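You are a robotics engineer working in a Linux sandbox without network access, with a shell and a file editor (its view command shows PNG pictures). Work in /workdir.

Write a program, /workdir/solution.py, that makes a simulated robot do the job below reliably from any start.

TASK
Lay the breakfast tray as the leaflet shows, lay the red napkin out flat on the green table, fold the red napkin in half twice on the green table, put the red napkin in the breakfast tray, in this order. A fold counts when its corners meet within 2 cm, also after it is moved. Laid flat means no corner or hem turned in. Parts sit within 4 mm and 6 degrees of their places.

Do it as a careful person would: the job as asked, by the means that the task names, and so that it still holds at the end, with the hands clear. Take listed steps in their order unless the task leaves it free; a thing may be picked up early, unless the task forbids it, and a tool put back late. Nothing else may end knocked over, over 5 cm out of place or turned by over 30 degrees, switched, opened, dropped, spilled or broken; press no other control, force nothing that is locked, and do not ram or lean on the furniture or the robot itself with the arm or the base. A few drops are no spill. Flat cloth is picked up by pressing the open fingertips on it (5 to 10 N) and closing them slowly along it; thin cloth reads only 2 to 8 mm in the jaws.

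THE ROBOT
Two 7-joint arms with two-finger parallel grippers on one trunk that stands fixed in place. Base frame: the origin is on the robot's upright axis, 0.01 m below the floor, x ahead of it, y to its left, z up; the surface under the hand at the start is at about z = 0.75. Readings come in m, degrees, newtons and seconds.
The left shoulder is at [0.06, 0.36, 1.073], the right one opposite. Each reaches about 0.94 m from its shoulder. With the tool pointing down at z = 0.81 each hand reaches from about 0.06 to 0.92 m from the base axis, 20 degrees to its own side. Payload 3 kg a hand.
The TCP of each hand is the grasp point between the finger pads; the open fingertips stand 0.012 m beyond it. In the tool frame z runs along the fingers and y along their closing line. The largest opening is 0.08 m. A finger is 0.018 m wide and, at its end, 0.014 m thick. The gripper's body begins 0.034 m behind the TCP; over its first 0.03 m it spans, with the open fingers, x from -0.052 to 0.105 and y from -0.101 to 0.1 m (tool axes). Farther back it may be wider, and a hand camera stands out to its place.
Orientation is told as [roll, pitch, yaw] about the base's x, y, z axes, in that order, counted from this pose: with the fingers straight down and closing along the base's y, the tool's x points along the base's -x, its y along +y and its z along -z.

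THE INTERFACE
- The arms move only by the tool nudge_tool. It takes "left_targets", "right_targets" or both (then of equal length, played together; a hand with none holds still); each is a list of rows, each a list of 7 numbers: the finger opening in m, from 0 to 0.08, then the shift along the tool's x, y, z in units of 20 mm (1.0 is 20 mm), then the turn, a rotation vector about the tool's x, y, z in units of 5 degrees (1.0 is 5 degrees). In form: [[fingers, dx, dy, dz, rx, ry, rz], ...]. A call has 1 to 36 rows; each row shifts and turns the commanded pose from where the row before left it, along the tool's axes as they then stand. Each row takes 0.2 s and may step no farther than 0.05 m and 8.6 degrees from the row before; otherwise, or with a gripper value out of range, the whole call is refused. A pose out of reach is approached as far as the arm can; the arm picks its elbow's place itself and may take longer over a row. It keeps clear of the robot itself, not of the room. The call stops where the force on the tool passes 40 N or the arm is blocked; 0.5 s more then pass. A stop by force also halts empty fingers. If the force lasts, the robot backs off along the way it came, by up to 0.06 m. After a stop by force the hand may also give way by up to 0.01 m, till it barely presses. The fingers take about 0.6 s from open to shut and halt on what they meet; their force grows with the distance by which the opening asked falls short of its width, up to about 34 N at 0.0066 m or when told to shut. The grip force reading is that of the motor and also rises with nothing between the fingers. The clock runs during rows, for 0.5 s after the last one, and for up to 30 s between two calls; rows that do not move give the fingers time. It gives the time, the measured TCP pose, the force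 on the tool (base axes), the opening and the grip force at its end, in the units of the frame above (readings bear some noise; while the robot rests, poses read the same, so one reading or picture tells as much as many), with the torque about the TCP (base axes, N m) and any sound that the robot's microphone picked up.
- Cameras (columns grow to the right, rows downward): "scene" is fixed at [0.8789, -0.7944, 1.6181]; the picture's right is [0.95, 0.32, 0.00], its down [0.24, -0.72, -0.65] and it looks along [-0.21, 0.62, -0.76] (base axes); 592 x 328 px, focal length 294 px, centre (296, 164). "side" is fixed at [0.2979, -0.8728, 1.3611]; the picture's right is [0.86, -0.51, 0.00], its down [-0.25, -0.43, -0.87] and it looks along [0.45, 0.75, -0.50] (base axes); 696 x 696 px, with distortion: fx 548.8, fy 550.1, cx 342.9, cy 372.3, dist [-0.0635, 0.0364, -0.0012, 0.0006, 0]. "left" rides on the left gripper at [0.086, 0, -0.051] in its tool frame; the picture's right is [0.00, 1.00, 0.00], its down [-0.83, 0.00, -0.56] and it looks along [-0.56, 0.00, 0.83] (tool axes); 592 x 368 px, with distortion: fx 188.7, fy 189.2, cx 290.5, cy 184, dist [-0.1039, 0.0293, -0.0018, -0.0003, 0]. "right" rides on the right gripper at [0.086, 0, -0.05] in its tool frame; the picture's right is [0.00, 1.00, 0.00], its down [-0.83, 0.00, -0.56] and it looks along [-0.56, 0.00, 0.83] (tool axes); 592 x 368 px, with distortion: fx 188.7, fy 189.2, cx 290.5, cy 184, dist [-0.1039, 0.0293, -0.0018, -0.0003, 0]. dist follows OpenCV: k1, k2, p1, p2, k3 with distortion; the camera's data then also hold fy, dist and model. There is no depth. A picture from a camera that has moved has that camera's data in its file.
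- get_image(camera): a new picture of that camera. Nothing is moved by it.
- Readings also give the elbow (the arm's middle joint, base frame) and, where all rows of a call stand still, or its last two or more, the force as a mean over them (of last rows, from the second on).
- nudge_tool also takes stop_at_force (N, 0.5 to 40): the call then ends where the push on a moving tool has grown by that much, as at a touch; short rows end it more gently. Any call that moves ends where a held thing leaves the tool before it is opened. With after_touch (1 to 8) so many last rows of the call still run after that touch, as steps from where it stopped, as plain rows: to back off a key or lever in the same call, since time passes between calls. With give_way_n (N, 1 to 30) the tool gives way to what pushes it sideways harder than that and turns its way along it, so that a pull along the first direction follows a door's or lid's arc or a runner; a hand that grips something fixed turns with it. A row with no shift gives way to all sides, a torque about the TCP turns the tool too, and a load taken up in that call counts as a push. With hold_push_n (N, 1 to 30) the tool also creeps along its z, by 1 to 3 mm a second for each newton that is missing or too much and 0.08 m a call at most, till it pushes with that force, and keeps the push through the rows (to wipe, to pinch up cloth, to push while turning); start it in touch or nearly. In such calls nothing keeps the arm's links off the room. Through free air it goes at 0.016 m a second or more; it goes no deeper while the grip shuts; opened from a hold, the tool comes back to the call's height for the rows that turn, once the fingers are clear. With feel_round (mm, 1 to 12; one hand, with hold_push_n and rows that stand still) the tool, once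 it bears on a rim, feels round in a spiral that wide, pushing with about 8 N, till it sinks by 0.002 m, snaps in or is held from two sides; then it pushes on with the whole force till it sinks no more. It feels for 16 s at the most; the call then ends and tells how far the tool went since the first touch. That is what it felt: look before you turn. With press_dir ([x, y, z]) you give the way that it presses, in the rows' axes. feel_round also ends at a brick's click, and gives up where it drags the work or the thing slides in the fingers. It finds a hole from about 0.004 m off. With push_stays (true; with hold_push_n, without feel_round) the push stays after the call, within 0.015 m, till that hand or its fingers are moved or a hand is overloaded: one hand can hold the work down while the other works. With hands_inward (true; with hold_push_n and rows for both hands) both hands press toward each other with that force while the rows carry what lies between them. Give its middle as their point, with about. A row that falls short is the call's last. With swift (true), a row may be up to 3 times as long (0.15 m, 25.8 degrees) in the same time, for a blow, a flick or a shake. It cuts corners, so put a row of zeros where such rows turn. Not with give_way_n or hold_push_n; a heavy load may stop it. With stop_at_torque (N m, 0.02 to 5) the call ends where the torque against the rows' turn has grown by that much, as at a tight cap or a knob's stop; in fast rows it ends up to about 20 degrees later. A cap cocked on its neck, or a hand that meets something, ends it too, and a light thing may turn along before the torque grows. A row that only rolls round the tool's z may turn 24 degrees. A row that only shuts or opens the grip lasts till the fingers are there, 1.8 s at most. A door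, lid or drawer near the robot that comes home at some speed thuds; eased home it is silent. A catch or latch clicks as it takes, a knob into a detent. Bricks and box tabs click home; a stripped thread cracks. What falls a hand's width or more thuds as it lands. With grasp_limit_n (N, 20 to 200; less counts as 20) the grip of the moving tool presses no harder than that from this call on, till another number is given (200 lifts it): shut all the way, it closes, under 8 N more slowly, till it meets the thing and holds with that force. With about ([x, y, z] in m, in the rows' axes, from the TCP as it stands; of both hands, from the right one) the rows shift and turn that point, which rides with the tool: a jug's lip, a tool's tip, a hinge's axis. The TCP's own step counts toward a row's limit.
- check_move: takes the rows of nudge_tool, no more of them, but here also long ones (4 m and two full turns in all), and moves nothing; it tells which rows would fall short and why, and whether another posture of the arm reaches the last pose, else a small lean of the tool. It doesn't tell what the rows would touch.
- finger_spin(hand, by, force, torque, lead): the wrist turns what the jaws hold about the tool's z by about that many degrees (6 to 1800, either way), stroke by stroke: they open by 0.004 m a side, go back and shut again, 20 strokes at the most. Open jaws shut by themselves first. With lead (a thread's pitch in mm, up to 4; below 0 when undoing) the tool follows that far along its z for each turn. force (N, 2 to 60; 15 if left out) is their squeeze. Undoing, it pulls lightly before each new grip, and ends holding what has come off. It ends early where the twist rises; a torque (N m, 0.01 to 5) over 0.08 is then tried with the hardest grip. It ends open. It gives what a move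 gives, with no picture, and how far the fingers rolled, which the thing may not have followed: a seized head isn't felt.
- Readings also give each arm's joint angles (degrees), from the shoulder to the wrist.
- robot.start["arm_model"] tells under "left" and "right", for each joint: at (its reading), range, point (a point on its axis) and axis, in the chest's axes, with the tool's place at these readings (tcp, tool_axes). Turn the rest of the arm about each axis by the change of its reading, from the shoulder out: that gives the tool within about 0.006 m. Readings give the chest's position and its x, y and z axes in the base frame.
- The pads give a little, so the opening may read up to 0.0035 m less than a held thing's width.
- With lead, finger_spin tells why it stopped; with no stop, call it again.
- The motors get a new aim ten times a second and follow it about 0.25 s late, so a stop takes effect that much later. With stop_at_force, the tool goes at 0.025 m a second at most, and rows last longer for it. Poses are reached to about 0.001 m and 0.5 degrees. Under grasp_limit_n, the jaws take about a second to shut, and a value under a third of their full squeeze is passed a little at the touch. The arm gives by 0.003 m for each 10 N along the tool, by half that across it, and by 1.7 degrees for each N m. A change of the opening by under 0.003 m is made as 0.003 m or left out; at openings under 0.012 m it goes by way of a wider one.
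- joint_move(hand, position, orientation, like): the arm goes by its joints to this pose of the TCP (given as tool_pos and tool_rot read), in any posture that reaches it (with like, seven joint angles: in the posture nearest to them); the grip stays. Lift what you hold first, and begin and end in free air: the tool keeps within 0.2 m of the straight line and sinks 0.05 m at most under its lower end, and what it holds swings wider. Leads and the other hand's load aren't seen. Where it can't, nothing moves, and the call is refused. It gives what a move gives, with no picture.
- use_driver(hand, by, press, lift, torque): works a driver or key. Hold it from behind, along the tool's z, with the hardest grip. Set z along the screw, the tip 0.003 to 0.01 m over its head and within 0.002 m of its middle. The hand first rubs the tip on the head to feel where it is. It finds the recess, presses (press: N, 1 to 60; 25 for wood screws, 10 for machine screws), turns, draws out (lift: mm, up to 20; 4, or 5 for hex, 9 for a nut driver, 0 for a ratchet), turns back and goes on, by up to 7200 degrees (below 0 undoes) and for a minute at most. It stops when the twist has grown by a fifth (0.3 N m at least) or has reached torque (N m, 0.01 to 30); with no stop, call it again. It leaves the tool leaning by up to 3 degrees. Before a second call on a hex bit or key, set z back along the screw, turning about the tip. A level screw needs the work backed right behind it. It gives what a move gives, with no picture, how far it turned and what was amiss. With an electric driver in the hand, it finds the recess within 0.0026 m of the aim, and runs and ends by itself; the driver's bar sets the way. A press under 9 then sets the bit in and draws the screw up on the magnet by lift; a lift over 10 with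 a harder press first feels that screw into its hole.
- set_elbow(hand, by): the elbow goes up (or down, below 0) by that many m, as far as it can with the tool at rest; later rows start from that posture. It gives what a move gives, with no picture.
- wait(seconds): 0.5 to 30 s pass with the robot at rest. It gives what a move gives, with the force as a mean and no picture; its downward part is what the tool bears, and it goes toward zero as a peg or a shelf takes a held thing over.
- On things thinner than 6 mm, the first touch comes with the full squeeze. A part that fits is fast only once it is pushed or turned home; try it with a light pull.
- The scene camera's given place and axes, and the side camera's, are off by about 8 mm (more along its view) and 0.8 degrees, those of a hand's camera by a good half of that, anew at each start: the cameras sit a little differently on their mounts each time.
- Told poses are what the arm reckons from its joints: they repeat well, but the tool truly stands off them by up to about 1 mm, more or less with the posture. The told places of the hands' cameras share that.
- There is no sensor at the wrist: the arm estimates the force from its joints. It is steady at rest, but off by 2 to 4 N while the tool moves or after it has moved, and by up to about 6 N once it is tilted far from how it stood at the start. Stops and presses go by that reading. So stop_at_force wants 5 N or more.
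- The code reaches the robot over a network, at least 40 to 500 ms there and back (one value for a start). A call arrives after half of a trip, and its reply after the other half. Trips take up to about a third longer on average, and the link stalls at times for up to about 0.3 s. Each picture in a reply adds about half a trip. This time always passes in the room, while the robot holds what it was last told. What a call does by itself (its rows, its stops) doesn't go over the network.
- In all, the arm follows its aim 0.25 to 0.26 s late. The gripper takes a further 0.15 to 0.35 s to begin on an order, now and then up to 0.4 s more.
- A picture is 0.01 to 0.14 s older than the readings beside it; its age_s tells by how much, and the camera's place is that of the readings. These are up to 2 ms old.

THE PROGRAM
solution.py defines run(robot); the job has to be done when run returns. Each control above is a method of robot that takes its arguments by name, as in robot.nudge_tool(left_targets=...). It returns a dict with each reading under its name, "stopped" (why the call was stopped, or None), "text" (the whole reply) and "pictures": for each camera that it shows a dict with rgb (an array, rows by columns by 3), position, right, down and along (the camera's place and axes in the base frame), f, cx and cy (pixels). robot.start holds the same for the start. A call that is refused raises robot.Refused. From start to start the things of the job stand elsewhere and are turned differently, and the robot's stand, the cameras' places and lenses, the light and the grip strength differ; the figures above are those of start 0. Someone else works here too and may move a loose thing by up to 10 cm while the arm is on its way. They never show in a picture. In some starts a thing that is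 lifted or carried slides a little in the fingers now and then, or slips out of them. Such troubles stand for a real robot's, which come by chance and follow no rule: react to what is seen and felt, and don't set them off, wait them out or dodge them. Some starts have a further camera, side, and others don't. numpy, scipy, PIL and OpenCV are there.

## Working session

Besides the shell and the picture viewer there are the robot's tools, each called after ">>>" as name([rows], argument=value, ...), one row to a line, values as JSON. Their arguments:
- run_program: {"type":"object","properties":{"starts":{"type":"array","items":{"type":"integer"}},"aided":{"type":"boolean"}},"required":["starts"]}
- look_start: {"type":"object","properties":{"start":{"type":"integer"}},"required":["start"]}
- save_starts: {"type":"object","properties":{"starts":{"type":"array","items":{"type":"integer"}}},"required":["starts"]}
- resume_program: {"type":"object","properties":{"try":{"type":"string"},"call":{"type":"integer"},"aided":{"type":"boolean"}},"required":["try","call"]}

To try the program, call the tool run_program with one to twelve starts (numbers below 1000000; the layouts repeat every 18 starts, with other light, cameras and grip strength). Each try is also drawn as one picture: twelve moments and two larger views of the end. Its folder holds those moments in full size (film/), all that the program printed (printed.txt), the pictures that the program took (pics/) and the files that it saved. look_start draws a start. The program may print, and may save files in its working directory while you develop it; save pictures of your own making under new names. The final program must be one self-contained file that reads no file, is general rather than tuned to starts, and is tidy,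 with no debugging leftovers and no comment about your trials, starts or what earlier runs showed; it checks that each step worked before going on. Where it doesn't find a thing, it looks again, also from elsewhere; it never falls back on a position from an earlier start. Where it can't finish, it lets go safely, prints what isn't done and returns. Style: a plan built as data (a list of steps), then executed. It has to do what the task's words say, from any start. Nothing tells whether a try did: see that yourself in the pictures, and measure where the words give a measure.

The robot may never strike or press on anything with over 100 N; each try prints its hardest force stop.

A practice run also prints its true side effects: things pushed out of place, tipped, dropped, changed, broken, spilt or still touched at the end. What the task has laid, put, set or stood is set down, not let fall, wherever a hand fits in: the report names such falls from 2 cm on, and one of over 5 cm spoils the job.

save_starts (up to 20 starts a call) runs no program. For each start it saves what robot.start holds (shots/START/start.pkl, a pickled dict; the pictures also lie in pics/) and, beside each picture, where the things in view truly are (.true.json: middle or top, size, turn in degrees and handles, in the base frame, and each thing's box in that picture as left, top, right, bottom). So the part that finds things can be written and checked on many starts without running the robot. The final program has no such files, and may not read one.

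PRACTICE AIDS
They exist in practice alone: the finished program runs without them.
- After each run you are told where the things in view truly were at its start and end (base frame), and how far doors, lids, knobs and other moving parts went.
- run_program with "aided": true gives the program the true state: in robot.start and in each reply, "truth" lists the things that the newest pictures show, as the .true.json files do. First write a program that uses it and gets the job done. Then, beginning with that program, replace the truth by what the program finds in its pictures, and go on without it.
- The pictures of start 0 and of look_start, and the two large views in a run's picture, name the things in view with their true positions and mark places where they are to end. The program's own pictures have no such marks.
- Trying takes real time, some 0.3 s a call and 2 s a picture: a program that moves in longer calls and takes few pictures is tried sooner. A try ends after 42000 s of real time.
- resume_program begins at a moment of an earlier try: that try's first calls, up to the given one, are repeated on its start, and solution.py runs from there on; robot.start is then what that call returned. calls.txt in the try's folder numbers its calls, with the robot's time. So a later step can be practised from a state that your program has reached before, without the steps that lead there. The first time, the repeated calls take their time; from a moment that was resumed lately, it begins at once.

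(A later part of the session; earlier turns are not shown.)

```bash
cd /workdir && cat src/10_base.py src/20_shapes.py src/30_view.py
```

```text
"""Lay the breakfast tray, then spread the napkin, fold it twice and put it in the tray.

The job is the list PLAN at the end of this file. Lengths are in metres and angles in degrees.
A tool pose is [x, y, z, roll, pitch, yaw] as the robot reads it; a frame is a 4 x 4 matrix.
"""
from collections import namedtuple
from copy import copy
from itertools import islice, product

import cv2
import numpy as np
from scipy import ndimage
from scipy.optimize import least_squares
from scipy.spatial.distance import cdist
from scipy.spatial.transform import Rotation

HANDS = ("left", "right")
UP = np.array([0.0, 0.0, 1.0])


class Setback(Exception):
    """An attempt did not work out; the step may be tried again."""


class Undone(Setback):
    """What the step before achieved no longer holds."""


# ---------------------------------------------------------------- geometry

def norm(v):
    return np.linalg.norm(v, axis=-1)


def unit(v):
    return v / np.maximum(norm(v), 1e-12)[..., None]


def heading(angle):
    """The level unit vector that points that many degrees left of the base's x."""
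    return np.array([np.cos(np.radians(angle)), np.sin(np.radians(angle)), 0.0])


def bearing(v):
    return np.degrees(np.arctan2(v[1], v[0]))


def wrapped(angle, middle=0.0, period=360.0):
    return (angle - middle + period / 2) % period - period / 2 + middle


def angle_between(a, b):
    return np.degrees(np.arccos(np.clip(np.sum(unit(a) * unit(b), -1), -1, 1)))


def frame(rotation, origin):
    result = np.eye(4)
    result[:3, :3], result[:3, 3] = rotation, origin
    return result


def level_frame(origin, yaw=0.0, tilt=0.0):
    """A frame whose z leans by tilt toward the heading yaw."""
    return frame(Rotation.from_euler("yz", [tilt, yaw], degrees=True).as_matrix(), origin)


def shifted(start, by):
    """The frame moved by by[:3] and turned about its own origin by the rotation vector by[3:]."""
    turn = cv2.Rodrigues(np.radians(np.asarray(by[3:6], float)))[0]
    return frame(turn @ start[:3, :3], start[:3, 3] + by[:3])


def inverse(f):
    return frame(f[:3, :3].T, -f[:3, :3].T @ f[:3, 3])


def placed(f, points):
    return np.asarray(points, float) @ f[:3, :3].T + f[:3, 3]


def pose(position, yaw=0.0, lean=0.0, roll=0.0):
    """A tool pose. A positive lean tips the hand about its closing line, camera side up."""
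    return np.array([*position, roll, lean, yaw], float)


def raised(p, by):
    result = np.array(p, float)
    result[2] += by
    return result


def at_height(p, z):
    return raised(p, z - p[2])


POINTING_DOWN = np.diag([-1.0, 1.0, -1.0])


def tool_frame(p):
    return frame(Rotation.from_euler("xyz", p[3:], degrees=True).as_matrix() @ POINTING_DOWN, p[:3])


def tool_pose(f):
    return np.r_[f[:3, 3], Rotation.from_matrix(f[:3, :3] @ POINTING_DOWN).as_euler("xyz", degrees=True)]


def box(xs, ys, zs, spacing=1.0):
    """A lattice of points that fills the box with these ranges."""
    axes = [np.linspace(a, b, int(abs(b - a) / spacing) + 2) for a, b in (xs, ys, zs)]
    return np.array(list(product(*axes)))


def circle(radius, z, count):
    """Points and counter-clockwise tangents of a level circle round the z axis."""
    a = np.linspace(0, 2 * np.pi, count, endpoint=False)
    return (np.c_[radius * np.cos(a), radius * np.sin(a), np.full(count, z)],
            np.c_[-np.sin(a), np.cos(a), np.zeros(count)])


# ---------------------------------------------------------------- shapes of the things

# An outline is what edges a shape shows to an eye: points, tangents (the inside lies to their
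# left) and for each the change of colour on the way out; a cue of zeros stands for any change.
Outline = namedtuple("Outline", "points tangents cues")
ANY_CHANGE, BRIGHTER, GREENER = (0.0, 0.0, 0.0), (0.33, 0.33, 0.33), (-0.62, 1.0, 0.0)

FINGERTIP, PALM = 0.012, 0.0325
OPEN = 0.08
PAD_EDGES = 0.001 * np.array([
    [[9.3, 49.1, 9.2], [9.3, 38.8, 9.0]], [[9.2, 49.2, -6.0], [9.2, 49.4, 8.9]],
    [[-8.9, 40.0, -5.5], [-8.9, 49.3, -5.5]], [[-8.0, 40.1, 0.7], [-9.0, 40.0, -5.7]],
    [[-5.9, 39.8, 11.3], [-7.8, 39.8, 7.6]]])
HAND_BODY = np.vstack([box((-0.019, 0.019), (-0.104, 0.104), (-0.06, -0.034), 0.016),
                       box((-0.032, 0.032), (-0.104, 0.104), (-0.11, -0.07), 0.03),
                       box((-0.052, -0.03), (-0.02, 0.02), (-0.083, -0.043), 0.016),
                       box((0.06, 0.108), (-0.02, 0.02), (-0.085, -0.046), 0.016),
                       box((-0.05, 0.05), (-0.06, 0.06), (-0.26, -0.14), 0.045)])
LINE_OF_SIGHT = np.linspace([0.08, 0, -0.045], [0.03, 0, 0.0], 8)

TRAY_HALF = np.array([0.158, 0.124])
TRAY_TOP, TRAY_FLOOR = 0.018, 0.006
TRAY_BED, TRAY_BED_HALF = np.array([-0.034, 0.0, TRAY_FLOOR]), 0.118
WELLS = [(0.121, 0.080, 0.0265), (0.121, 0.020, 0.0215), (0.121, -0.036, 0.0225), (0.121, -0.088, 0.0175)]


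def joined(pieces):
    """One outline from (points, tangents, cue) pieces."""
    return Outline(*(np.concatenate([np.broadcast_to(piece[k], piece[0].shape) for piece in pieces])
                     for k in range(3)))


def finger_points(gap):
    """Points that fill the two fingers, in the tool's frame."""
    one = np.vstack([box((-0.009, 0.009), (0, 0.014), (-0.006, FINGERTIP)),
                     box((-0.01, 0.01), (0.01, 0.027), (-0.034, -0.022))]) + [0, gap / 2, 0]
    return np.vstack([one, one * [1, -1, 1]])


def pad_outline(eye):
    """The black pads of the fully open fingers, in the tool's frame."""
    pieces = []
    for (a, b), side in product(PAD_EDGES, (1, -1)):
        mirror = np.array([1, side, 1])
        pieces.append((np.linspace(a, b, 9)[2:-2] * mirror, unit(b - a) * mirror * side, BRIGHTER))
    return joined(pieces)


def tray_border(eye):
    pieces = []
    for out in map(heading, (0, 90, 180, 270)):
        along = np.cross(UP, out)
        depth, half = abs(out[:2]) @ TRAY_HALF, abs(along[:2]) @ TRAY_HALF - 0.01
        middle = out * depth + UP * (0.0 if eye @ out > depth else TRAY_TOP)
        pieces.append((np.linspace(middle - along * half, middle + along * half, 32), along, GREENER))
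    return joined(pieces)


def well_rims(eye):
    rims = [(circle(radius, TRAY_TOP, 28), [x, y, 0]) for x, y, radius in WELLS]
    return joined([(points + middle, tangents, BRIGHTER) for (points, tangents), middle in rims])


def tray_outline(eye):
    return joined([tray_border(eye), well_rims(eye)])


class Part:
    """A round part. Its frame has the origin at half height and z along the axis."""

    def __init__(self, name, colour, pieces, grip_height, lying, rim=True):
        """pieces: convex stretches of the profile as (radius, height) in mm; lying: (tilt, height)."""
        pieces = [0.001 * np.array(piece, float) for piece in pieces]
        self.name, self.colour, self.lying, self.rim = name, colour, lying, rim
        self.profile = np.concatenate(pieces)
        self.radius, self.height = self.profile.max(axis=0)
        self.grip = grip_height - self.height / 2
        self.skins = [np.concatenate([circle(r, z - self.height / 2, 60)[0] for r, z in piece])
                      for piece in pieces]
        self.skin = np.concatenate(self.skins)[::5]

    def width_at(self, z):
        return 2 * np.interp(z + self.height / 2, self.profile[:, 1], self.profile[:, 0])

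    def sunk(self, depth):
        """What shows of the part when it sits that deep in a hollow."""
        twin = copy(self)
        floor = [-1, -1, depth - self.height / 2]
        twin.skins, twin.skin = [np.maximum(skin, floor) for skin in self.skins], np.maximum(self.skin, floor)
        return twin

    def outline(self, eye):
        sight = unit(-eye)
        across = unit(np.cross(sight, [0.36, 0.48, 0.8]))
        plane = np.array([across, np.cross(across, sight)]).T

        def flat(points):
            return (1000 * (points - eye) @ plane / ((points - eye) @ sight)[:, None]).astype(np.float32)

        hulls = [skin[cv2.convexHull(flat(skin), returnPoints=False)[:, 0]] for skin in self.skins]
        pieces = []
        for hull in hulls:
            loop = np.vstack([hull, hull[:1]])
            run = np.r_[0, np.cumsum(norm(np.diff(flat(loop), axis=0)))]
            at = np.interp(np.linspace(0, run[-1], 56 // len(hulls), endpoint=False), run, range(len(loop)))
            k = at.astype(int)
            points = loop[k] + (loop[k + 1] - loop[k]) * (at - k)[:, None]
            steps = np.roll(points, -1, axis=0) - np.roll(points, 1, axis=0)
            shown = np.ones(len(points), bool)
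            for other in (flat(h) for h in hulls if h is not hull):
                shown &= [cv2.pointPolygonTest(other, p.tolist(), False) < 0 for p in flat(points)]
            pieces.append((points[shown], unit(steps[shown]), ANY_CHANGE))
        if self.rim and eye[2] > self.height / 2:
            pieces.append((*circle(self.profile[-1, 0], self.height / 2, 32), ANY_CHANGE))
        return joined(pieces)


EGG_PROFILE = [(21.5 * np.sin(a) * (1 + 0.125 * np.cos(a)), 28.5 * (1 - np.cos(a)))
               for a in np.linspace(0, np.pi, 31)]
GLASS = Part("juice glass", "blue", [[(25, 0), (28, 82)]], 0.066, (88, 0.0265))
CUP = Part("egg cup", "white", [[(20, 0), (20, 13), (12, 18)], [(12, 18), (20, 30), (23.5, 52)]],
           0.043, (86, 0.0217))
JAR = Part("honey jar", "gold", [[(19, 0), (21, 2), (21, 45), (20.3, 46)]], 0.036, (90, 0.021))
SHAKER = Part("salt shaker", "white", [[(16, 0), (16, 58), (10, 63), (4, 64)]], 0.046, (90, 0.016), rim=False)
EGG = Part("egg", "white", [EGG_PROFILE], 0.0335, (92, 0.0205), rim=False)
PARTS = (GLASS, CUP, JAR, SHAKER, EGG)
EGG_IN_REST = 0.036


# ---------------------------------------------------------------- pictures

class Mount:
    """Where a hand's camera is said to sit in the tool's frame, and how far off that it is."""

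    def __init__(self, told):
        self.told, self.error = told, np.zeros(6)


def camera_frame(picture):
    axes = np.array([picture["right"], picture["down"], picture["along"]], float).T
    return frame(Rotation.from_matrix(axes).as_matrix(), picture["position"])


def sample(image, pixels):
    """The image's values at these (column, row) places, interpolated."""
    flat = np.clip(pixels, -9, 9999).astype(np.float32).reshape(-1, 2)
    grid = np.resize(flat, (len(flat) // 512 + 1, 512, 2))
    values = cv2.remap(image, grid, None, cv2.INTER_LINEAR, borderMode=cv2.BORDER_REPLICATE)
    return values.reshape(-1, *image.shape[2:])[:len(flat)].reshape(pixels.shape[:-1] + image.shape[2:])


class View:
    """One picture with its camera, its edges and its colours."""

    def __init__(self, picture, mount=None, gap=OPEN):
        self.rgb = np.asarray(picture["rgb"], np.float32)
        self.told, self.mount, self.gap = camera_frame(picture), mount, gap
        self.focal = np.array([picture["f"], picture.get("fy", picture["f"])], float)
        self.centre = np.array([picture["cx"], picture["cy"]], float) - 0.5
        self.dist = np.array(picture.get("dist", np.zeros(5)), float)
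        self.find_edges()
        self.find_colours()
        self.settle()

    def find_edges(self):
        r, g, b = cv2.split(np.log(cv2.GaussianBlur(self.rgb, (0, 0), 0.8) + 15))
        tones = cv2.merge([(r + g + b) / 3, 2 * (r - g), 2 * (b - g)])
        self.slopes = [cv2.Sobel(tones, cv2.CV_32F, dx, 1 - dx, scale=0.125) for dx in (1, 0)]

    def find_colours(self):
        """A mask for each colour. Tints are counted from the table's green, which takes out the cast."""
        r, g, b = cv2.split(np.log(cv2.GaussianBlur(self.rgb, (0, 0), 0.7) + 4))
        table = (g - r > 0.1) & (g - b > 0.15)
        usual = [np.median(c[table]) for c in (r - g, b - g)] if table.sum() > 500 else [-0.24, -0.3]
        red, blue = r - g - np.float32(usual[0]), b - g - np.float32(usual[1])
        green = (red < 0.2) & (abs(blue) < 0.19)
        levels = np.clip(100 + 500 * red * green, 0, 255).astype(np.uint8)
        redder = red - (cv2.medianBlur(levels, 61) - 100.0) / 500 > 0.09
        cloth = (red > 0.5) & (blue > 0.14 - 0.6 * np.maximum(red - 0.8, 0))
        masks = {"green": green, "red": cloth,
                 "foreign": (redder | ~green) & ~cloth,
                 "blue": (blue > 0.15) & (red < blue - 0.05),
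                 "gold": (red > 0.2) & (blue < -0.4),
                 "wood": (red > 0.45) & (blue < 0.14) & ~cloth,
                 "white": redder & (red < 0.6) & (blue > -0.15) & (blue < red + 0.05) | (g > np.log(250))}
        self.masks = {name: mask.astype(np.float32) for name, mask in masks.items()}

    def settle(self):
        """Take up the mount's present error: place the camera and mask the hand in its picture."""
        self.frame = self.told
        self.clear = np.zeros(self.rgb.shape[:2], np.float32)
        self.clear[3:-3, 3:-3] = 1
        if self.mount:
            self.frame = self.told @ shifted(np.eye(4), self.mount.error)
            self.tool = self.told @ inverse(self.mount.told)
            half = self.gap / 2
            pad = box((-0.0095, 0.0095), (half, half + 0.014), (-0.007, FINGERTIP))
            shank = np.vstack([box((-0.01, 0.01), (half + 0.008, half + 0.016), (-0.007, -0.005)),
                               box((-0.011, 0.011), (half + 0.004, half + 0.028), (-0.04, -0.028))])
            shapes = [points * [1, side, 1] for points in (pad, shank) for side in (1, -1)]
            shapes += [box((-0.014, 0.014), (y, y + 0.02), (-0.06, -0.034)) for y in np.arange(-0.11, 0.1, 0.02)]
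            for points in shapes:
                self.ignore(placed(self.tool, points))
        self.eye = self.frame[:3, 3]

    def ignore(self, points):
        """Mask what lies behind the convex thing that these points span."""
        hull = cv2.convexHull(np.round(self.project(points)).astype(np.int32))
        cv2.fillConvexPoly(self.clear, hull, 0)
        cv2.polylines(self.clear, [hull], True, 0, 4)

    def pixels(self, points):
        """Where points given in the camera's own frame show."""
        depth = np.maximum(points[..., 2], 1e-3)
        x, y = points[..., 0] / depth, points[..., 1] / depth
        k1, k2, p1, p2, k3 = self.dist
        r = np.minimum(x * x + y * y, 9.0)
        scale = 1 + r * (k1 + r * (k2 + r * k3))
        return np.stack([x * scale + 2 * p1 * x * y + p2 * (r + 2 * x * x),
                         y * scale + 2 * p2 * x * y + p1 * (r + 2 * y * y)], -1) * self.focal + self.centre

    def project(self, points):
        return self.pixels(placed(inverse(self.frame), points))

    def shows(self, pixels):
        return sample(self.clear, pixels) > 0.99

    def colours(self, points):
        """For each colour, which of the points show in it; under "seen", which show at all."""
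        pixels = self.project(points)
        seen = self.shows(pixels)
        return {"seen": seen, **{name: seen & (sample(mask, pixels) > 0.5) for name, mask in self.masks.items()}}

    def trace(self, points, tangents):
        """Pixels and outward normals of an outline given in the camera's frame."""
        pixels = self.pixels(points)
        along = unit(self.pixels(points + 0.0005 * tangents) - pixels)
        return pixels, np.stack([-along[..., 1], along[..., 0]], -1)

    def support(self, shape, where, shifts=np.zeros((1, 3))):
        """How much of the shape's outline lies on edges, and how much of it shows, for each shift."""
        outline = shape(placed(inverse(where), self.eye))
        to_camera = inverse(self.frame)
        points = placed(to_camera, placed(where, outline.points) + shifts[:, None])
        pixels, out = self.trace(points, outline.tangents @ (to_camera @ where)[:3, :3].T)
        gx, gy = (sample(slope, pixels) for slope in self.slopes)
        across = norm(gx * out[..., :1] + gy * out[..., 1:])
        along = norm(gx * out[..., 1:] - gy * out[..., :1])
        shown = self.shows(pixels) & (sample(self.masks["red"], pixels - 2.5 * out) < 0.5)
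        strength = np.maximum(across - 2 * along, 0) / (across + 0.04)
        return (strength * shown).mean(axis=1), shown.mean(axis=1)

    def match(self, outline, to_camera, reach):
        """The strongest edge within reach pixels of each outline point: place, normal and weight."""
        pixels, out = self.trace(placed(to_camera, outline.points), outline.tangents @ to_camera[:3, :3].T)
        steps = np.arange(-reach - 3, reach + 3.01, 0.5)
        line = pixels[:, None] + out[:, None] * steps[:, None]
        sideways = out[:, None, ::-1] * [1, -1]
        profile = np.mean([sample(self.rgb, line + k * sideways) for k in (-1.5, -0.5, 0.5, 1.5)], axis=0)
        slope, relative = (2 * ndimage.gaussian_filter1d(p, 1.5, axis=1, order=1)[:, 5:-5]
                           for p in (profile, 80 * np.log(profile + 25)))
        strength = np.where(outline.cues.any(axis=1)[:, None], np.sum(slope * outline.cues[:, None], -1),
                            norm(relative))
        rows, k = np.arange(len(pixels)), strength[:, 1:-1].argmax(axis=1) + 1
        before, peak, after = (strength[rows, k + i] for i in (-1, 0, 1))
        found = (peak > np.maximum(before, after)) & (peak > 1.5)
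        offset = steps[5:-5][k] + found * 0.25 * (before - after) / np.minimum(before - 2 * peak + after, -1e-6)
        return pixels + out * offset[:, None], out, found * np.minimum(peak / 6, 1)


def support(views, shape, where, shifts=np.zeros((1, 3))):
    """The share of the shape's outline that lies on edges in these views, for each shift."""
    on_edges, shown = np.sum([view.support(shape, where, shifts) for view in views], axis=0)
    return on_edges / np.maximum(shown, 0.6)


def fit(terms, spread, reaches):
    """The numbers, each about its spread from zero, that bring outlines onto the pictures' edges.

    A term is (view, shape, to_camera), where to_camera(numbers) is the shape's frame in the camera's.
    """
    spread = np.asarray(spread, float)
    numbers = np.zeros(len(spread))
    for reach in reaches:
        matches = []
        for view, shape, to_camera in terms:
            where = to_camera(numbers * spread)
            outline = shape(inverse(where)[:3, 3])
            edges, out, weight = view.match(outline, where, reach)
            use = (weight > 0) & (view.shows(edges) | (shape is pad_outline))
            matches.append((view, to_camera, outline.points[use], edges[use], out[use] * weight[use, None]))
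        soft = max(reach / 6, 0.5)

        def misses(x):
            miss = np.concatenate([np.sum((view.pixels(placed(to_camera(x * spread), points)) - edges) * out, 1)
                                   for view, to_camera, points, edges, out in matches])
            return np.r_[np.sign(miss) * soft * np.sqrt(np.log1p((miss / soft) ** 2)), x]

        numbers = least_squares(misses, numbers, ftol=1e-4, xtol=1e-4, max_nfev=15).x
    return numbers * spread


def refined(views, shape, where, spread, reaches=(3, 2)):
    """The frame near where in which the shape fits the views best."""
    terms = [(view, shape, lambda x, back=inverse(view.frame): back @ shifted(where, x)) for view in views]
    return shifted(where, fit(terms, spread, reaches))
```

```bash
cd /workdir && cat src/40_world.py src/50_arms.py src/60_bench.py
```

```text
# ---------------------------------------------------------------- finding things

class Chart:
    """A level grid of cells with, for each colour, the number of views that show it there."""

    def __init__(self, views, where, half, cell):
        self.frame, self.half, self.cell = where, np.asarray(half, float), cell
        cells = np.indices(np.round(2 * self.half / cell).astype(int) + 1)
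        self.points = self.point(np.moveaxis(cells, 0, -1))
        colours = [view.colours(self.points) for view in views]
        self.count = {name: np.sum([c[name] for c in colours], axis=0) for name in colours[0]}
        self.bare = self.count["green"] > 0
        self.covered = ~self.bare & (self.count["seen"] > 0)
        range_if_seen = [np.where(c["seen"], norm(self.points - view.eye), np.inf)
                         for c, view in zip(colours, views)]
        self.closest = {name: np.choose(np.argmin(range_if_seen, axis=0), [c[name] for c in colours])
                        for name in colours[0]}
        self.cloth = self.covered & (2 * self.count["red"] > self.count["seen"])

    def point(self, cells):
        flat = np.asarray(cells, float) * self.cell - self.half
        return placed(self.frame, np.concatenate([flat, np.zeros_like(flat[..., :1])], -1))

    def read(self, layer, points, outside=0):
        cells = np.round((placed(inverse(self.frame), points)[..., :2] + self.half) / self.cell).astype(int)
        inside = np.clip(cells, 0, np.array(layer.shape) - 1)
        return np.where((inside == cells).all(-1), layer[inside[..., 0], inside[..., 1]], outside)

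    def distance_to(self, mask):
        return ndimage.distance_transform_edt(~mask) * self.cell if mask.any() else np.ones(mask.shape)

    def opened(self, mask, radius):
        """The mask without whatever is narrower than twice the radius."""
        return mask & (self.distance_to(self.distance_to(~mask) > radius) <= radius + self.cell)

    def rectangle(self, mask):
        """The smallest rectangle round the mask: its frame, x along the short side, and half sizes."""
        corners = self.point(cv2.boxPoints(cv2.minAreaRect(np.argwhere(mask).astype(np.float32))))
        short, long = sorted(np.diff(corners[:3], axis=0), key=norm)
        return level_frame(corners.mean(axis=0), wrapped(bearing(short), 0, 180)), norm([short, long]) / 2


def patches(mask):
    """The connected patches of a mask, the largest first."""
    labels, _ = ndimage.label(mask)
    sizes = np.bincount(labels.ravel())[1:]
    return [labels == k + 1 for k in np.argsort(-sizes)[:24]]


def square_of_shifts(reach, step):
    ticks = np.arange(-reach, reach + step / 2, step)
    return np.array(list(product(ticks, ticks, [0.0])))


def best_shift(views, shape, where, shifts):
    scores = support(views, shape, where, shifts)
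    return scores.max(), shifted(where, np.r_[shifts[scores.argmax()], 0, 0, 0])


MOUNT_SPREAD = [0.006] * 3 + [0.5] * 3


def pad_term(view, error):
    return view, pad_outline, lambda x: inverse(view.mount.told @ shifted(np.eye(4), error(x)))


def calibrate_on_pads(views):
    """Find how far a hand's camera sits off its told place from where it shows the open fingers."""
    mount, outline = views[0].mount, pad_outline(None)
    errors = box(*[(-0.016, 0.016)] * 3, 0.0013)
    back = inverse(mount.told)
    pixels, out = views[0].trace(placed(back, outline.points) - errors[:, None], outline.tangents @ back[:3, :3].T)
    light = np.log(np.max([view.rgb.mean(axis=2) for view in views], axis=0) + 10)
    contrast = np.minimum(sample(light, pixels + 2.5 * out) - sample(light, pixels - 2.5 * out), 0.5)
    rough = np.r_[errors[contrast.mean(axis=1).argmax()], 0, 0, 0]
    mount.error = rough + fit([pad_term(view, lambda x: rough + x) for view in views], MOUNT_SPREAD, (4, 2))
    for view in views:
        view.settle()


def calibrate_on_tray(views, tray):
    """Refine both cameras' mounts and the tray's frame together; gives the latter."""
    mounts = list({id(view.mount): view.mount for view in views}.values())
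    terms = []
    for view in views:
        def error(x, mount=view.mount):
            return mount.error + x[6:].reshape(-1, 6)[mounts.index(mount)]

        def to_camera(x, view=view, error=error):
            return inverse(view.told @ shifted(np.eye(4), error(x))) @ shifted(tray, x)

        terms += [pad_term(view, error), (view, tray_outline, to_camera)]
    found = fit(terms, [0.01, 0.01, 0.01, 0, 0, 2] + MOUNT_SPREAD * len(mounts), (5, 2.5))
    for mount, change in zip(mounts, found[6:].reshape(-1, 6)):
        mount.error = mount.error + change
    for view in views:
        view.settle()
    return shifted(tray, found)


def find_table(views, height):
    """The green table's frame and half sizes."""
    chart = Chart(views, level_frame([0.7, 0, height]), (0.7, 1.0), 0.005)
    green = patches(chart.opened(2 * chart.count["green"] > chart.count["seen"], 0.012))
    if not green or green[0].sum() * chart.cell ** 2 < 0.1:
        raise Setback("the green table is not in view")
    return chart.rectangle(green[0])


def find_tray(views, chart):
    """The tray's frame: on the table under its middle, x toward the wells."""
    found = patches(chart.opened(chart.covered & ~chart.cloth, 0.03))
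    if not found:
        raise Setback("the tray is not in view")
    crosswise, _ = chart.rectangle(max(found, key=lambda patch: (chart.count["wood"][patch] > 0).sum()))
    shifts = np.vstack([square_of_shifts(0.018, 0.003) + UP * z for z in np.arange(-0.03, 0.031, 0.01)])
    _, tray = max((best_shift(views, tray_border, crosswise @ level_frame([0, 0, 0], 90 + turn), shifts)
                   for turn in (-2, 0, 2)), key=lambda result: result[0])
    tray = refined(views, tray_border, tray, [0.02, 0.02, 0.02, 0, 0, 3], (6, 3))
    tray = max((tray, tray @ level_frame([0, 0, 0], 180)), key=lambda f: support(views, well_rims, f)[0])
    if support(views, tray_border, tray)[0] < 0.3:
        raise Setback("the tray is not in view")
    return tray


def on_surface(part, point, direction=None):
    """The frame of a part that stands on this point or, given its top's direction, lies there."""
    if direction is None:
        return level_frame(point + UP * part.height / 2)
    return level_frame(point + UP * part.lying[1], direction, part.lying[0])


def likeness(views, part, where):
    """How well edges and colour agree with the part being in this frame, from 0 to 1."""
    colours = [view.colours(placed(where, 0.7 * part.skin)) for view in views]
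    seen = sum((c["seen"] & ~c["red"]).sum() for c in colours)
    share = sum(c[part.colour].sum() for c in colours) / max(seen, 0.3 * len(part.skin))
    return support(views, part.outline, where)[0] * min(1.0, 0.3 + 2 * share)


def is_propped(views, egg):
    """Whether there is a rest, and not the bare table, round the foot of an upright egg."""
    colours = [view.colours(placed(egg, circle(0.025, 0.014 - EGG_IN_REST, 24)[0])) for view in views]
    return np.mean([c["green"] for c in colours]) < 0.15


def best_lie(views, part, spots, fallen=False):
    """The likeliest frame of the part with its middle over one of the spots, and its likeness."""
    middle = spots.mean(axis=0)
    lies = [level_frame(middle + UP * EGG_IN_REST) if part is EGG else on_surface(part, middle)]
    if part is EGG or fallen:
        lies += [on_surface(part, middle, direction) for direction in range(0, 360, 20)]
    tried = [best_shift(views, part.outline, lie, spots - middle) for lie in lies]
    results = []
    for _, where in tried[:1] + sorted(tried[1:], key=lambda result: -result[0])[:2]:
        where = refined(views, part.outline, where, [0.004, 0.004, 0, 0, 0, 20], (3, 2, 2))
        if part is not EGG or where[2, 2] < 0.5 or is_propped(views, where):
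            results.append((likeness(views, part, where) * (1 if part is EGG or where[2, 2] > 0.5 else 0.8), where))
    return max(results, key=lambda result: result[0])


def find_parts(views, places, parts, least, fallen):
    """The frames of those of the parts that show at these places, each a set of points of the ground."""
    guesses = [(*best_lie(views, part, spots, fallen), part) for part, spots in product(parts, places)]
    frames = {}
    for score, where, part in sorted(guesses, key=lambda guess: -guess[0]):
        if score > least and part not in frames and all(norm(f[:2, 3] - where[:2, 3]) > 0.032
                                                        for f in frames.values()):
            frames[part] = where
    return frames


# ---------------------------------------------------------------- moving the arms

ROW_TIME, MAX_ROWS = 0.2, 36
MIDDLE_YAW = {"left": -60.0, "right": 60.0}
WRIST_BEHIND_TCP, WRIST_OFFSET, WRIST_REACH = 0.207, 0.088, (0.23, 0.705)
SQUEEZE, FIRM = 22, 200


def other(hand):
    return HANDS[1 - HANDS.index(hand)]


class Arms:
    """Moves the tools through poses given in the base frame, and takes the hands' pictures."""

    def __init__(self, robot):
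        self.robot = robot
        self.state = robot.wait(seconds=0.5)
        self.aim = {hand: self.measured(hand) for hand in HANDS}
        self.gap = {hand: self.opening(hand) for hand in HANDS}
        self.mount = {}
        for hand in HANDS:
            picture = robot.get_image(camera=hand)["pictures"][hand]
            self.mount[hand] = Mount(inverse(tool_frame(self.aim[hand])) @ camera_frame(picture))
        chest = frame(np.array(self.state["chest axes"]).T, self.state["chest position"])
        self.shoulder = {"left": placed(chest, [0.06, 0.36, 0]), "right": placed(chest, [0.06, -0.36, 0])}

    def measured(self, hand):
        return self.unwound(hand, np.r_[self.state[hand + "_tool_pos"], self.state[hand + "_tool_rot"]])

    def opening(self, hand):
        return float(np.clip(self.state[hand + "_finger_gap"], 0, OPEN))

    def is_gripping(self, hand):
        """Whether the fingers, told to shut, stay apart on something solid."""
        self.rest(1.5)
        return self.gap[hand] == 0 and self.opening(hand) > 0.015

    def force(self, hand):
        return np.array(self.state[hand + "_force"], float)

    @staticmethod
    def unwound(hand, p):
        """The pose with its yaw counted the way round that this wrist can turn."""
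        return np.r_[p[:5], wrapped(p[5], MIDDLE_YAW[hand])]

    def ease(self, hand, p):
        """About how far the pose lies within the arm's range; below zero it is out of reach."""
        tool = tool_frame(p)
        pointing = tool[:3, 2]
        flange = tool[:3, 3] - WRIST_BEHIND_TCP * pointing - self.shoulder[hand]
        outward = unit(flange - (flange @ pointing) * pointing)
        stretch = norm(flange - WRIST_OFFSET * outward)
        twist = np.degrees(np.arctan2(tool[:3, 1] @ outward, -tool[:3, 0] @ outward))
        twist = abs(wrapped(twist + 45 * np.sign(MIDDLE_YAW[hand])))
        forearm = np.degrees(np.arccos(np.clip((stretch ** 2 + 0.0476) / (0.786 * stretch), -1, 1)))
        bend = angle_between(flange - WRIST_OFFSET * outward, pointing) - forearm - 12
        return min(stretch - WRIST_REACH[0], WRIST_REACH[1] - stretch, (145 - twist) / 500, (bend + 22) / 500)

    def steps(self, paths, speed):
        """For each hand, its aim and then one pose a row along its path; the hands keep time."""
        stops = {hand: [self.aim[hand]] + [self.unwound(hand, p) for p in path] for hand, path in paths.items()}
        legs = np.array([np.diff(way, axis=0) for way in stops.values()])
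        rows = np.maximum(norm(legs[..., :3]) / (speed * ROW_TIME), abs(legs[..., 3:]).sum(-1) / 8.4)
        counts = np.maximum(np.ceil(rows.max(axis=0) - 1e-6), 1).astype(int)
        return {hand: np.vstack([way[0]] + [np.linspace(a, b, n + 1)[1:] for a, b, n in zip(way, way[1:], counts)])
                for hand, way in stops.items()}

    def rows(self, hand, poses):
        frames = [tool_frame(p) for p in poses]
        changes = [inverse(a) @ b for a, b in zip(frames, frames[1:])]
        return [np.r_[self.gap[hand], change[:3, 3] / 0.02,
                      Rotation.from_matrix(change[:3, :3]).as_rotvec(degrees=True) / 5].tolist()
                for change in changes]

    def can_follow(self, paths):
        targets = {}
        for hand, poses in self.steps(paths, 0.24).items():
            some = np.unique(np.linspace(0, len(poses) - 1, MAX_ROWS).round().astype(int))
            targets[hand + "_targets"] = self.rows(hand, poses[some])
        return "would fall short" not in self.robot.check_move(**targets)["text"]

    def follow(self, paths, speed, **options):
        """Play the paths; gives why the robot stopped on the way, or None."""
        steps = self.steps(paths, speed)
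        for first in range(0, len(next(iter(steps.values()))) - 1, MAX_ROWS):
            chunk = {hand: poses[first:first + MAX_ROWS + 1] for hand, poses in steps.items()}
            self.state = self.robot.nudge_tool(
                **{hand + "_targets": self.rows(hand, poses) for hand, poses in chunk.items()}, **options)
            arrived = [self.take_aim(hand, poses) for hand, poses in chunk.items()]
            if self.state["stopped"] or not all(arrived):
                return self.state["stopped"] or "the arm fell short"
        return None

    def take_aim(self, hand, poses):
        """Keep track of the commanded pose after a call; tells whether the tool got to the last pose."""
        now = self.measured(hand)
        miss = now - poses[-1]
        close = norm(miss[:3]) < 0.003 and norm(miss[3:]) < 1.5 and not self.state["stopped"]
        self.aim[hand] = poses[-1] + (0.15 if close else 1.0) * miss
        return norm(miss[:3]) < 0.012 and norm(miss[3:]) < 5

    def move(self, paths, speed=0.24, **options):
        stopped = self.follow(paths, speed, **options)
        if stopped:
            raise Setback(stopped)

    def go(self, hand, *poses, speed=0.24):
        self.move({hand: poses}, speed)

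    def touch(self, hand, goal, force=6, speed=0.012):
        """Move toward the goal till the tool meets something; tells whether it did."""
        return self.follow({hand: [goal]}, speed, stop_at_force=force) is not None

    def jaws(self, gaps, rows=1, pause=0, slides=None, **options):
        """After a pause of rows, bring the fingers of these hands to these openings over so many rows,
        while the hands slide that far along their closing lines."""
        targets = {}
        for hand, gap in gaps.items():
            table = np.zeros((pause + rows, 7))
            table[:, 0] = np.r_[[self.gap[hand]] * pause, np.linspace(self.opening(hand), gap, rows + 1)[1:]]
            table[pause:, 2] = slides[hand] / rows / 0.02 if slides else 0
            targets[hand + "_targets"] = table.tolist()
        self.state = self.robot.nudge_tool(**targets, **options)
        self.gap.update(gaps)
        self.aim.update({hand: self.measured(hand) for hand in slides or ()})

    def rest(self, seconds):
        self.state = self.robot.wait(seconds=seconds)

    def look(self, hand):
        return View(self.robot.get_image(camera=hand)["pictures"][hand], self.mount[hand], self.opening(hand))


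# ---------------------------------------------------------------- the workplace

SIDE = {"left": 1.0, "right": -1.0}
TALL, LOW, HEAP = 0.28, 0.02, 0.07
OVER_THINGS = 0.13
STANDPOINTS = [[(0.0, 0.0, 0.34), (0.09, 0.08, 0.34)],
               [(-0.06, -0.08, 0.3), (0.12, 0.0, 0.24)],
               [(-0.05, 0.14, 0.24), (0.12, 0.15, 0.24), (0.0, -0.12, 0.34)]]


class Bench:
    """The arms, and what is known of the table and of the things on it."""

    def __init__(self, robot):
        self.robot, self.arms = robot, Arms(robot)
        self.table = self.table_half = self.tray = self.chart = self.heights = None
        self.views, self.parts, self.laid = [], {}, set()
        self.crease, self.corners_tried = 0.0, []

    @property
    def top(self):
        return self.table[2, 3]

    def get_bearings(self):
        """Find the table and the tray, and calibrate the hands' cameras."""
        arms = self.arms
        if min(arms.gap.values()) < OPEN:
            arms.jaws(dict.fromkeys(HANDS, OPEN))
        first = [arms.look(hand) for hand in HANDS]
        scene = View(self.robot.get_image(camera="scene")["pictures"]["scene"])
        self.table, self.table_half = find_table(first + [scene], 0.75)
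        views = self.look_from_above()
        for pair in zip(first, views):
            calibrate_on_pads(pair)
        self.table, self.table_half = find_table(views, self.top)
        tray = find_tray(views, Chart(views, self.table, self.table_half - 0.02, 0.003))
        views += self.look_at_tray(tray)
        self.tray = calibrate_on_tray(views, tray)
        if support(views[2:], tray_outline, self.tray)[0] < 0.3:
            raise Setback("the tray could not be measured")
        self.table, self.table_half = find_table(views[:2], self.tray[2, 3])
        self.map_table(views[:2])

    def look_from_above(self, ahead=0.0, aside=0.0, height=0.34):
        x, y = min(self.table[0, 3] - 0.08, 0.56) + ahead, self.table[1, 3] + 0.02 + aside
        self.travel({hand: pose([x - (hand == "right") * max(ahead, 0), y + 0.24 * SIDE[hand], self.top + height],
                                0, 20) for hand in HANDS})
        return [self.arms.look(hand) for hand in HANDS]

    def look_at_tray(self, tray):
        views = []
        for point, yaw, lean in (([0.05, 0, 0.15], 0, 15), ([0.06, 0.05, 0.13], 60, 0)):
            self.arms.go("right", pose(placed(tray, point), bearing(tray[:, 0]) + yaw, lean))
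            views.append(self.arms.look("right"))
        return views

    def survey(self, standpoints):
        """Look over the whole table, measure the tray and chart what stands where."""
        views = [view for standpoint in standpoints for view in self.look_from_above(*standpoint)]
        if support(views, tray_border, self.tray)[0] < 0.4:
            tray = find_tray(views, Chart(views, self.table, self.table_half - 0.02, 0.003))
            tray[2, 3] = self.top
            self.note_tray(tray)
        close = self.look_at_tray(self.tray)
        for view, part in product(close, self.laid):
            view.ignore(placed(self.parts[part], part.skin))
        _, tray = best_shift(close, tray_outline, self.tray, square_of_shifts(0.006, 0.001))
        self.note_tray(refined(close, tray_outline, tray, [0.003, 0.003, 0, 0, 0, 1], (4, 2)))
        self.map_table(views)

    def note_tray(self, tray):
        for part in self.laid:
            self.parts[part] = tray @ inverse(self.tray) @ self.parts[part]
        self.tray = tray

    def map_table(self, views):
        """Chart the table: how high the tray, the leaflet and other things stand on it."""
        self.views = views
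        self.chart = chart = Chart(views, self.table, self.table_half - 0.012, 0.003)
        in_tray = placed(inverse(self.tray), chart.points)[..., :2]
        self.on_tray = (abs(in_tray) < TRAY_HALF + 0.004).all(-1)
        hollow = (abs(in_tray - TRAY_BED[:2]) < TRAY_BED_HALF).all(-1)
        hollow |= np.any([norm(in_tray - well[:2]) < 0.004 for well in WELLS], axis=0)
        self.ground = np.select([hollow, self.on_tray], [TRAY_FLOOR, TRAY_TOP])
        others = ~chart.bare & ~chart.cloth & ~self.on_tray
        self.tall = others & (chart.distance_to(chart.opened(others, 0.05)) < 0.025)
        leaning = np.minimum(LOW + 3.2 * chart.cell * np.cumsum(self.tall, axis=0), TALL)
        self.fixed = np.select([self.tall, chart.opened(others, 0.006)], [leaning, LOW], self.ground)
        self.note_heights()

    def note_heights(self, without=None):
        """Make the maps of what a hand must stay above: with a narrow and with a wide berth."""
        heights = self.fixed.astype(np.float32)
        for part, where in sorted(self.parts.items(), key=lambda item: item[0] is not without):
            skin = placed(where, part.skin)
            apart = norm((self.chart.points - where[:3, 3])[..., :2]) - norm((skin - where[:3, 3])[:, :2]).max()
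            if part is not without:
                heights[apart < 0] = skin[:, 2].max() - self.top
            elif skin[:, 2].min() < self.top + 0.003:
                heights[(apart < 0.03) & ~self.tall & ~self.on_tray] = 0
        self.heights = [cv2.dilate(heights, cv2.getStructuringElement(cv2.MORPH_ELLIPSE, (n, n))) for n in (3, 7, 13)]

    def clearance(self, points, berth=0):
        return (points[..., 2] - self.top - self.chart.read(self.heights[berth], points)).min()

    def route(self, hand, goal, height):
        """Up, across and down to the goal, in a bow toward the robot if something tall is in the way."""
        start, goal = self.arms.aim[hand], self.arms.unwound(hand, goal)
        up, over = (at_height(p, max(p[2], self.top + height)) for p in (start, goal))
        for bow in (0.0, 0.06, 0.12, 0.2):
            back = np.r_[-bow * self.table[:3, 0], 0, 0, 0]
            way = [up, 0.8 * up + 0.2 * over + back, 0.2 * up + 0.8 * over + back, over]
            passed = np.vstack([np.linspace(a, b, 8)[1:] for a, b in zip(way, way[1:])])[2:-3]
            if self.heights is None or min(self.clearance(placed(tool_frame(p), HAND_BODY), 1) for p in passed) > 0:
                break
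        return way + [goal]

    def travel(self, goals, height=OVER_THINGS, speed=0.24):
        self.arms.move({hand: self.route(hand, goal, height) for hand, goal in goals.items()}, speed)

    def parked(self, hand):
        return pose([0.36, 0.54 * SIDE[hand], self.top + 0.34])

    def send(self, hand, goal, **options):
        """Bring one hand to the goal and the other one out of its way."""
        idle = other(hand)
        if norm(self.arms.aim[idle][:2] - goal[:2]) < 0.3:
            self.travel({idle: self.parked(idle)})
        self.travel({hand: goal, idle: self.parked(idle)}, **options)
```

```bash
cd /workdir && cat dev/debug.py ed.py rv.py tops.py fv.py mont.py
```

```text
# ======== development only ========
import pickle, time, traceback
np.set_printoptions(precision=4, suppress=True, linewidth=200)
TRUE = dict(zip(PARTS, ['blue juice glass', 'white egg cup', 'small honey jar', 'salt shaker', 'white egg']))
class Spy:
    me = None
    def __init__(s, robot):
        s.r = robot; s.start = robot.start; s.Refused = robot.Refused; s.n = 0; s.t = 0; s.truth = {}; Spy.me = s; s.last = None; s.pics = {}; s.f = open('log.txt', 'w'); s.t0 = time.time()
    def __getattr__(s, name):
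        def call(**kw):
            r = getattr(s.r, name)(**kw); s.n += 1
            if 'time_s' in r: s.t = r['time_s']; s.last = r
            for t in r.get('truth') or []: s.truth[t['name'] + ('_top' if 'top' in t else '')] = t
            ex = [l for l in r['text'].split('\n') if not l.startswith(('left_', 'right_', 'chest', 'time_s', 'left joints', 'right joints', 'taken', 'stops so far')) and 'as much as was asked' not in l]
            if ex and name != 'check_move': log('  !', name, str(ex)[:260])
            if name == 'get_image':
                c = kw['camera']; s.pics[s.n] = dict({k: v for k, v in r['pictures'][c].items() if k != 'rgb'}, cam=c, truth=dict(s.truth), read={k: v for k, v in (s.last or {}).items() if k not in ('text', 'truth', 'pictures')})
            return r
        return call
def log(*a):
    __import__('builtins').print(f'[{Spy.me.n} {Spy.me.t:.0f}s]', *a, file=Spy.me.f, flush=True)
def true_frame(part):
    t = Spy.me.truth.get(TRUE[part])
    return None if t is None else level_frame(t['centre'], t['yaw'] - 90, t['tilt'])
def fr(f): return None if f is None else f'{(f[:3, 3] * 1e3).round(1)} tilt {angle_between(f[:3, 2], UP):.1f}@{bearing(f[:, 2]):.0f}'
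def trace(name, after=None, before=None, owner=None):
    fn = getattr(owner, name) if owner else globals()[name]
    def w(*a, **k):
        if before: log(name, '>', before(*a, **k))
        try: r = fn(*a, **k)
        except Setback as e:
            if not getattr(e, 'seen', 0): log('SETBACK in', name, e); e.seen = 1
            raise
        if after: log(name, after(r, *a, **k))
        return r
    setattr(owner, name, w) if owner else globals().__setitem__(name, w)
def true_held(b, hand, part):
    t = true_frame(part)
    return None if t is None else inverse(tool_frame(b.arms.measured(hand))) @ t
trace('locate', lambda r, b, p: (p.name, [q.name[:5] for q in b.parts], fr(b.parts[p]), fr(true_frame(p))))
trace('plan_transfer', lambda r, b, p, g: (r.hand, round(float(r.cost), 1), r.take.round(3).tolist(), r.give.round(3).tolist(), 'direct' if r.goal is g else 'relay'))
trace('pick_up', lambda r, b, h, p, t: (fr(r), fr(true_held(b, h, p)), b.arms.opening(h)))
trace('check_hold', lambda r, b, h, p, held, v: ('same' if r is held else 'SLID ' + fr(r), fr(true_held(b, h, p)), b.arms.opening(h)))
trace('touch', lambda r, a, h, g, *x: (r, ((a.measured(h) - g)[:3] * 1e3).round(1).tolist(), a.force(h).tolist()), owner=Arms)
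trace('seen_in_seat', lambda r, b, p, pl, h: ('goal', fr(seat(b, p, pl)), 'seen', fr(r), 'true', fr(true_frame(p))))
trace('lay_part')
BENCH = []
_init = Bench.__init__
def _keep(self, robot): _init(self, robot); BENCH.append(self)
Bench.__init__ = _keep
def spied(fn):
    def run(robot):
        spy = Spy(robot)
        try: fn(spy)
        except Exception: log(traceback.format_exc()); __import__('builtins').print(traceback.format_exc()[-200:])
        finally:
            b = BENCH[-1]
            log('END real', round(time.time() - spy.t0))
            pickle.dump(dict(pics=spy.pics, mount={h: (m.told, m.error) for h, m in b.arms.mount.items()}, table=b.table, half=b.table_half, tray=b.tray), open('data.pkl', 'wb'))
    return run
def sub(f,a,b):
    s=open(f).read(); assert s.count(a)==1,(f,a,s.count(a)); open(f,'w').write(s.replace(a,b))
def fn(f,name,new):
    """replace the def/class `name` (top-level, or method if name starts with '.') with new text"""
    import ast
    s=open(f).read(); L=s.split('\n'); t=ast.parse(s)
    nodes=[n for n in (ast.walk(t) if name[0]=='.' else t.body) if getattr(n,'name',None)==name.lstrip('.') and isinstance(n,(ast.FunctionDef,ast.ClassDef)) and (n.col_offset>0)==(name[0]=='.')]
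    assert len(nodes)==1,(name,len(nodes)); n=nodes[0]
    if new.strip(): L[n.lineno-1:n.end_lineno]=new.strip('\n').split('\n')
    else:
        e=n.end_lineno
        while e<len(L) and not L[e].strip(): e+=1
        L[n.lineno-1:e]=[]
    open(f,'w').write('\n'.join(L))
"""load a run's pictures as Views: R=Run(folder); R.view(n) with n the spy's call number"""
import pickle,glob,os,numpy as np,cv2
from PIL import Image
import lib
from lib import *
from mont import mont
class Run:
    def __init__(s,d):
        s.d=d; s.D=D=pickle.load(open(d+'/data.pkl','rb'))
        files=sorted([f for f in glob.glob(d+'/pics/*.png') if not os.path.basename(f).startswith('000_')],key=lambda f:int(os.path.basename(f).split('_')[0]))
        ks=sorted(D['pics']); files=files[-len(ks):]
        s.file=dict(zip(ks,files)); s.pics=D['pics']
        s.mount={}
        for h,(t,e) in D['mount'].items(): s.mount[h]=Mount(t); s.mount[h].error=e
        s.table,s.half,s.tray=D['table'],D['half'],D['tray']
    def view(s,n):
        p=dict(s.pics[n]); c=p['cam']; assert c in s.file[n],(c,s.file[n])
        p['rgb']=np.array(Image.open(s.file[n]).convert('RGB'))
        return View(p,s.mount.get(c),float(np.clip(p['read'].get(c+'_finger_gap',.08),0,.08)))
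    def truth(s,n): return s.pics[n]['truth']
    def true(s,n,part):
        t=s.truth(n).get(TRUE[part]); return None if t is None else level_frame(t['centre'],t['yaw']-90,t['tilt'])
def draw(v,items,centre=None,half=60,S=5):
    im=v.rgb.astype(np.uint8)
    if centre is None: x0=y0=0; 
    else:
        c=v.project(np.array(centre)); x0=int(np.clip(c[0]-half,0,im.shape[1]-2*half)); y0=int(np.clip(c[1]-half,0,im.shape[0]-2*half)); im=im[y0:y0+2*half,x0:x0+2*half]
    im=cv2.resize(im,None,fx=S,fy=S,interpolation=cv2.INTER_CUBIC)
    for it in items:
        if len(it)==3: shape,where,col=it; P=placed(where,shape(placed(inverse(where),v.eye)).points)
        else: P,col=it
        for p in v.project(np.array(P,float)): cv2.circle(im,(int((p[0]-x0+.5)*S),int((p[1]-y0+.5)*S)),2,col,-1)
    return im
class FakeArms(Arms):
    def __init__(s):
        s.shoulder={'left':np.array([.06,.36,1.073]),'right':np.array([.06,-.36,1.073])}
def bench_of(R,views):
    b=Bench.__new__(Bench); b.arms=FakeArms(); b.table,b.table_half,b.tray=R.table,R.half,R.tray; b.parts={}; b.map_table(views); return b
def chart_pic(b):
    c=b.chart; im=np.zeros(c.bare.shape+(3,),np.uint8); im[c.bare]=(60,140,60); im[c.closest["foreign"]]+=np.uint8(70); im[c.cloth]=(200,40,40); im[b.on_tray]=(150,100,50); im[b.tall]=(60,60,255)
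    return im[::-1,::-1].copy()
import sys,glob,os
from PIL import Image
from mont import mont
import numpy as np
# tops.py PATTERN cols scale [from [to]] : one row (or more) per run
d=sys.argv[1]; cols=int(sys.argv[2]); sc=float(sys.argv[3]); sl=slice(*[int(a) for a in sys.argv[4:]],*([None] if len(sys.argv)<6 else []))
ims=[]
for dd in sorted(glob.glob(f'runs/{d}'),key=lambda x:int(x.split('start')[1])):
    row=[np.array(Image.open(f))[15:,40:400] for f in sorted(glob.glob(dd+'/top_*.png'))[sl]]
    ims+=row+[np.zeros((295,360,3),np.uint8)]*(-len(row)%cols)
mont(ims,'pics/a.png',cols,sc)
import sys,glob,numpy as np
from PIL import Image
from mont import mont
# fv.py RUN [cols scale from to]
d=glob.glob(f'runs/{sys.argv[1]}*')[0]; A=sys.argv[2:]+[4,1,1,999][len(sys.argv)-2:]
P=sorted(glob.glob(d+'/shot_*')+glob.glob(d+'/top_*'),key=lambda f:f[-8:])[int(A[2]):int(A[3])]
mont([np.array(Image.open(f))[10:,40:400] if 'top_' in f else f for f in P],'pics/a.png',int(A[0]),float(A[1]))
import sys,glob
from PIL import Image
def mont(files,out,cols=2,scale=1.0):
    ims=[Image.open(f).convert('RGB') if isinstance(f,str) else Image.fromarray(f) for f in files]
    ims=[i.resize((int(i.width*scale),int(i.height*scale)),Image.BICUBIC) for i in ims]
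    w=max(i.width for i in ims);h=max(i.height for i in ims)
    M=Image.new('RGB',(w*min(cols,len(ims)),h*((len(ims)+cols-1)//cols)))
    for k,i in enumerate(ims): M.paste(i,((k%cols)*w,(k//cols)*h))
    M.save(out)
if __name__=='__main__':
    mont(sys.argv[3:],'/workdir/pics/a.png',int(sys.argv[1]),float(sys.argv[2]))
```

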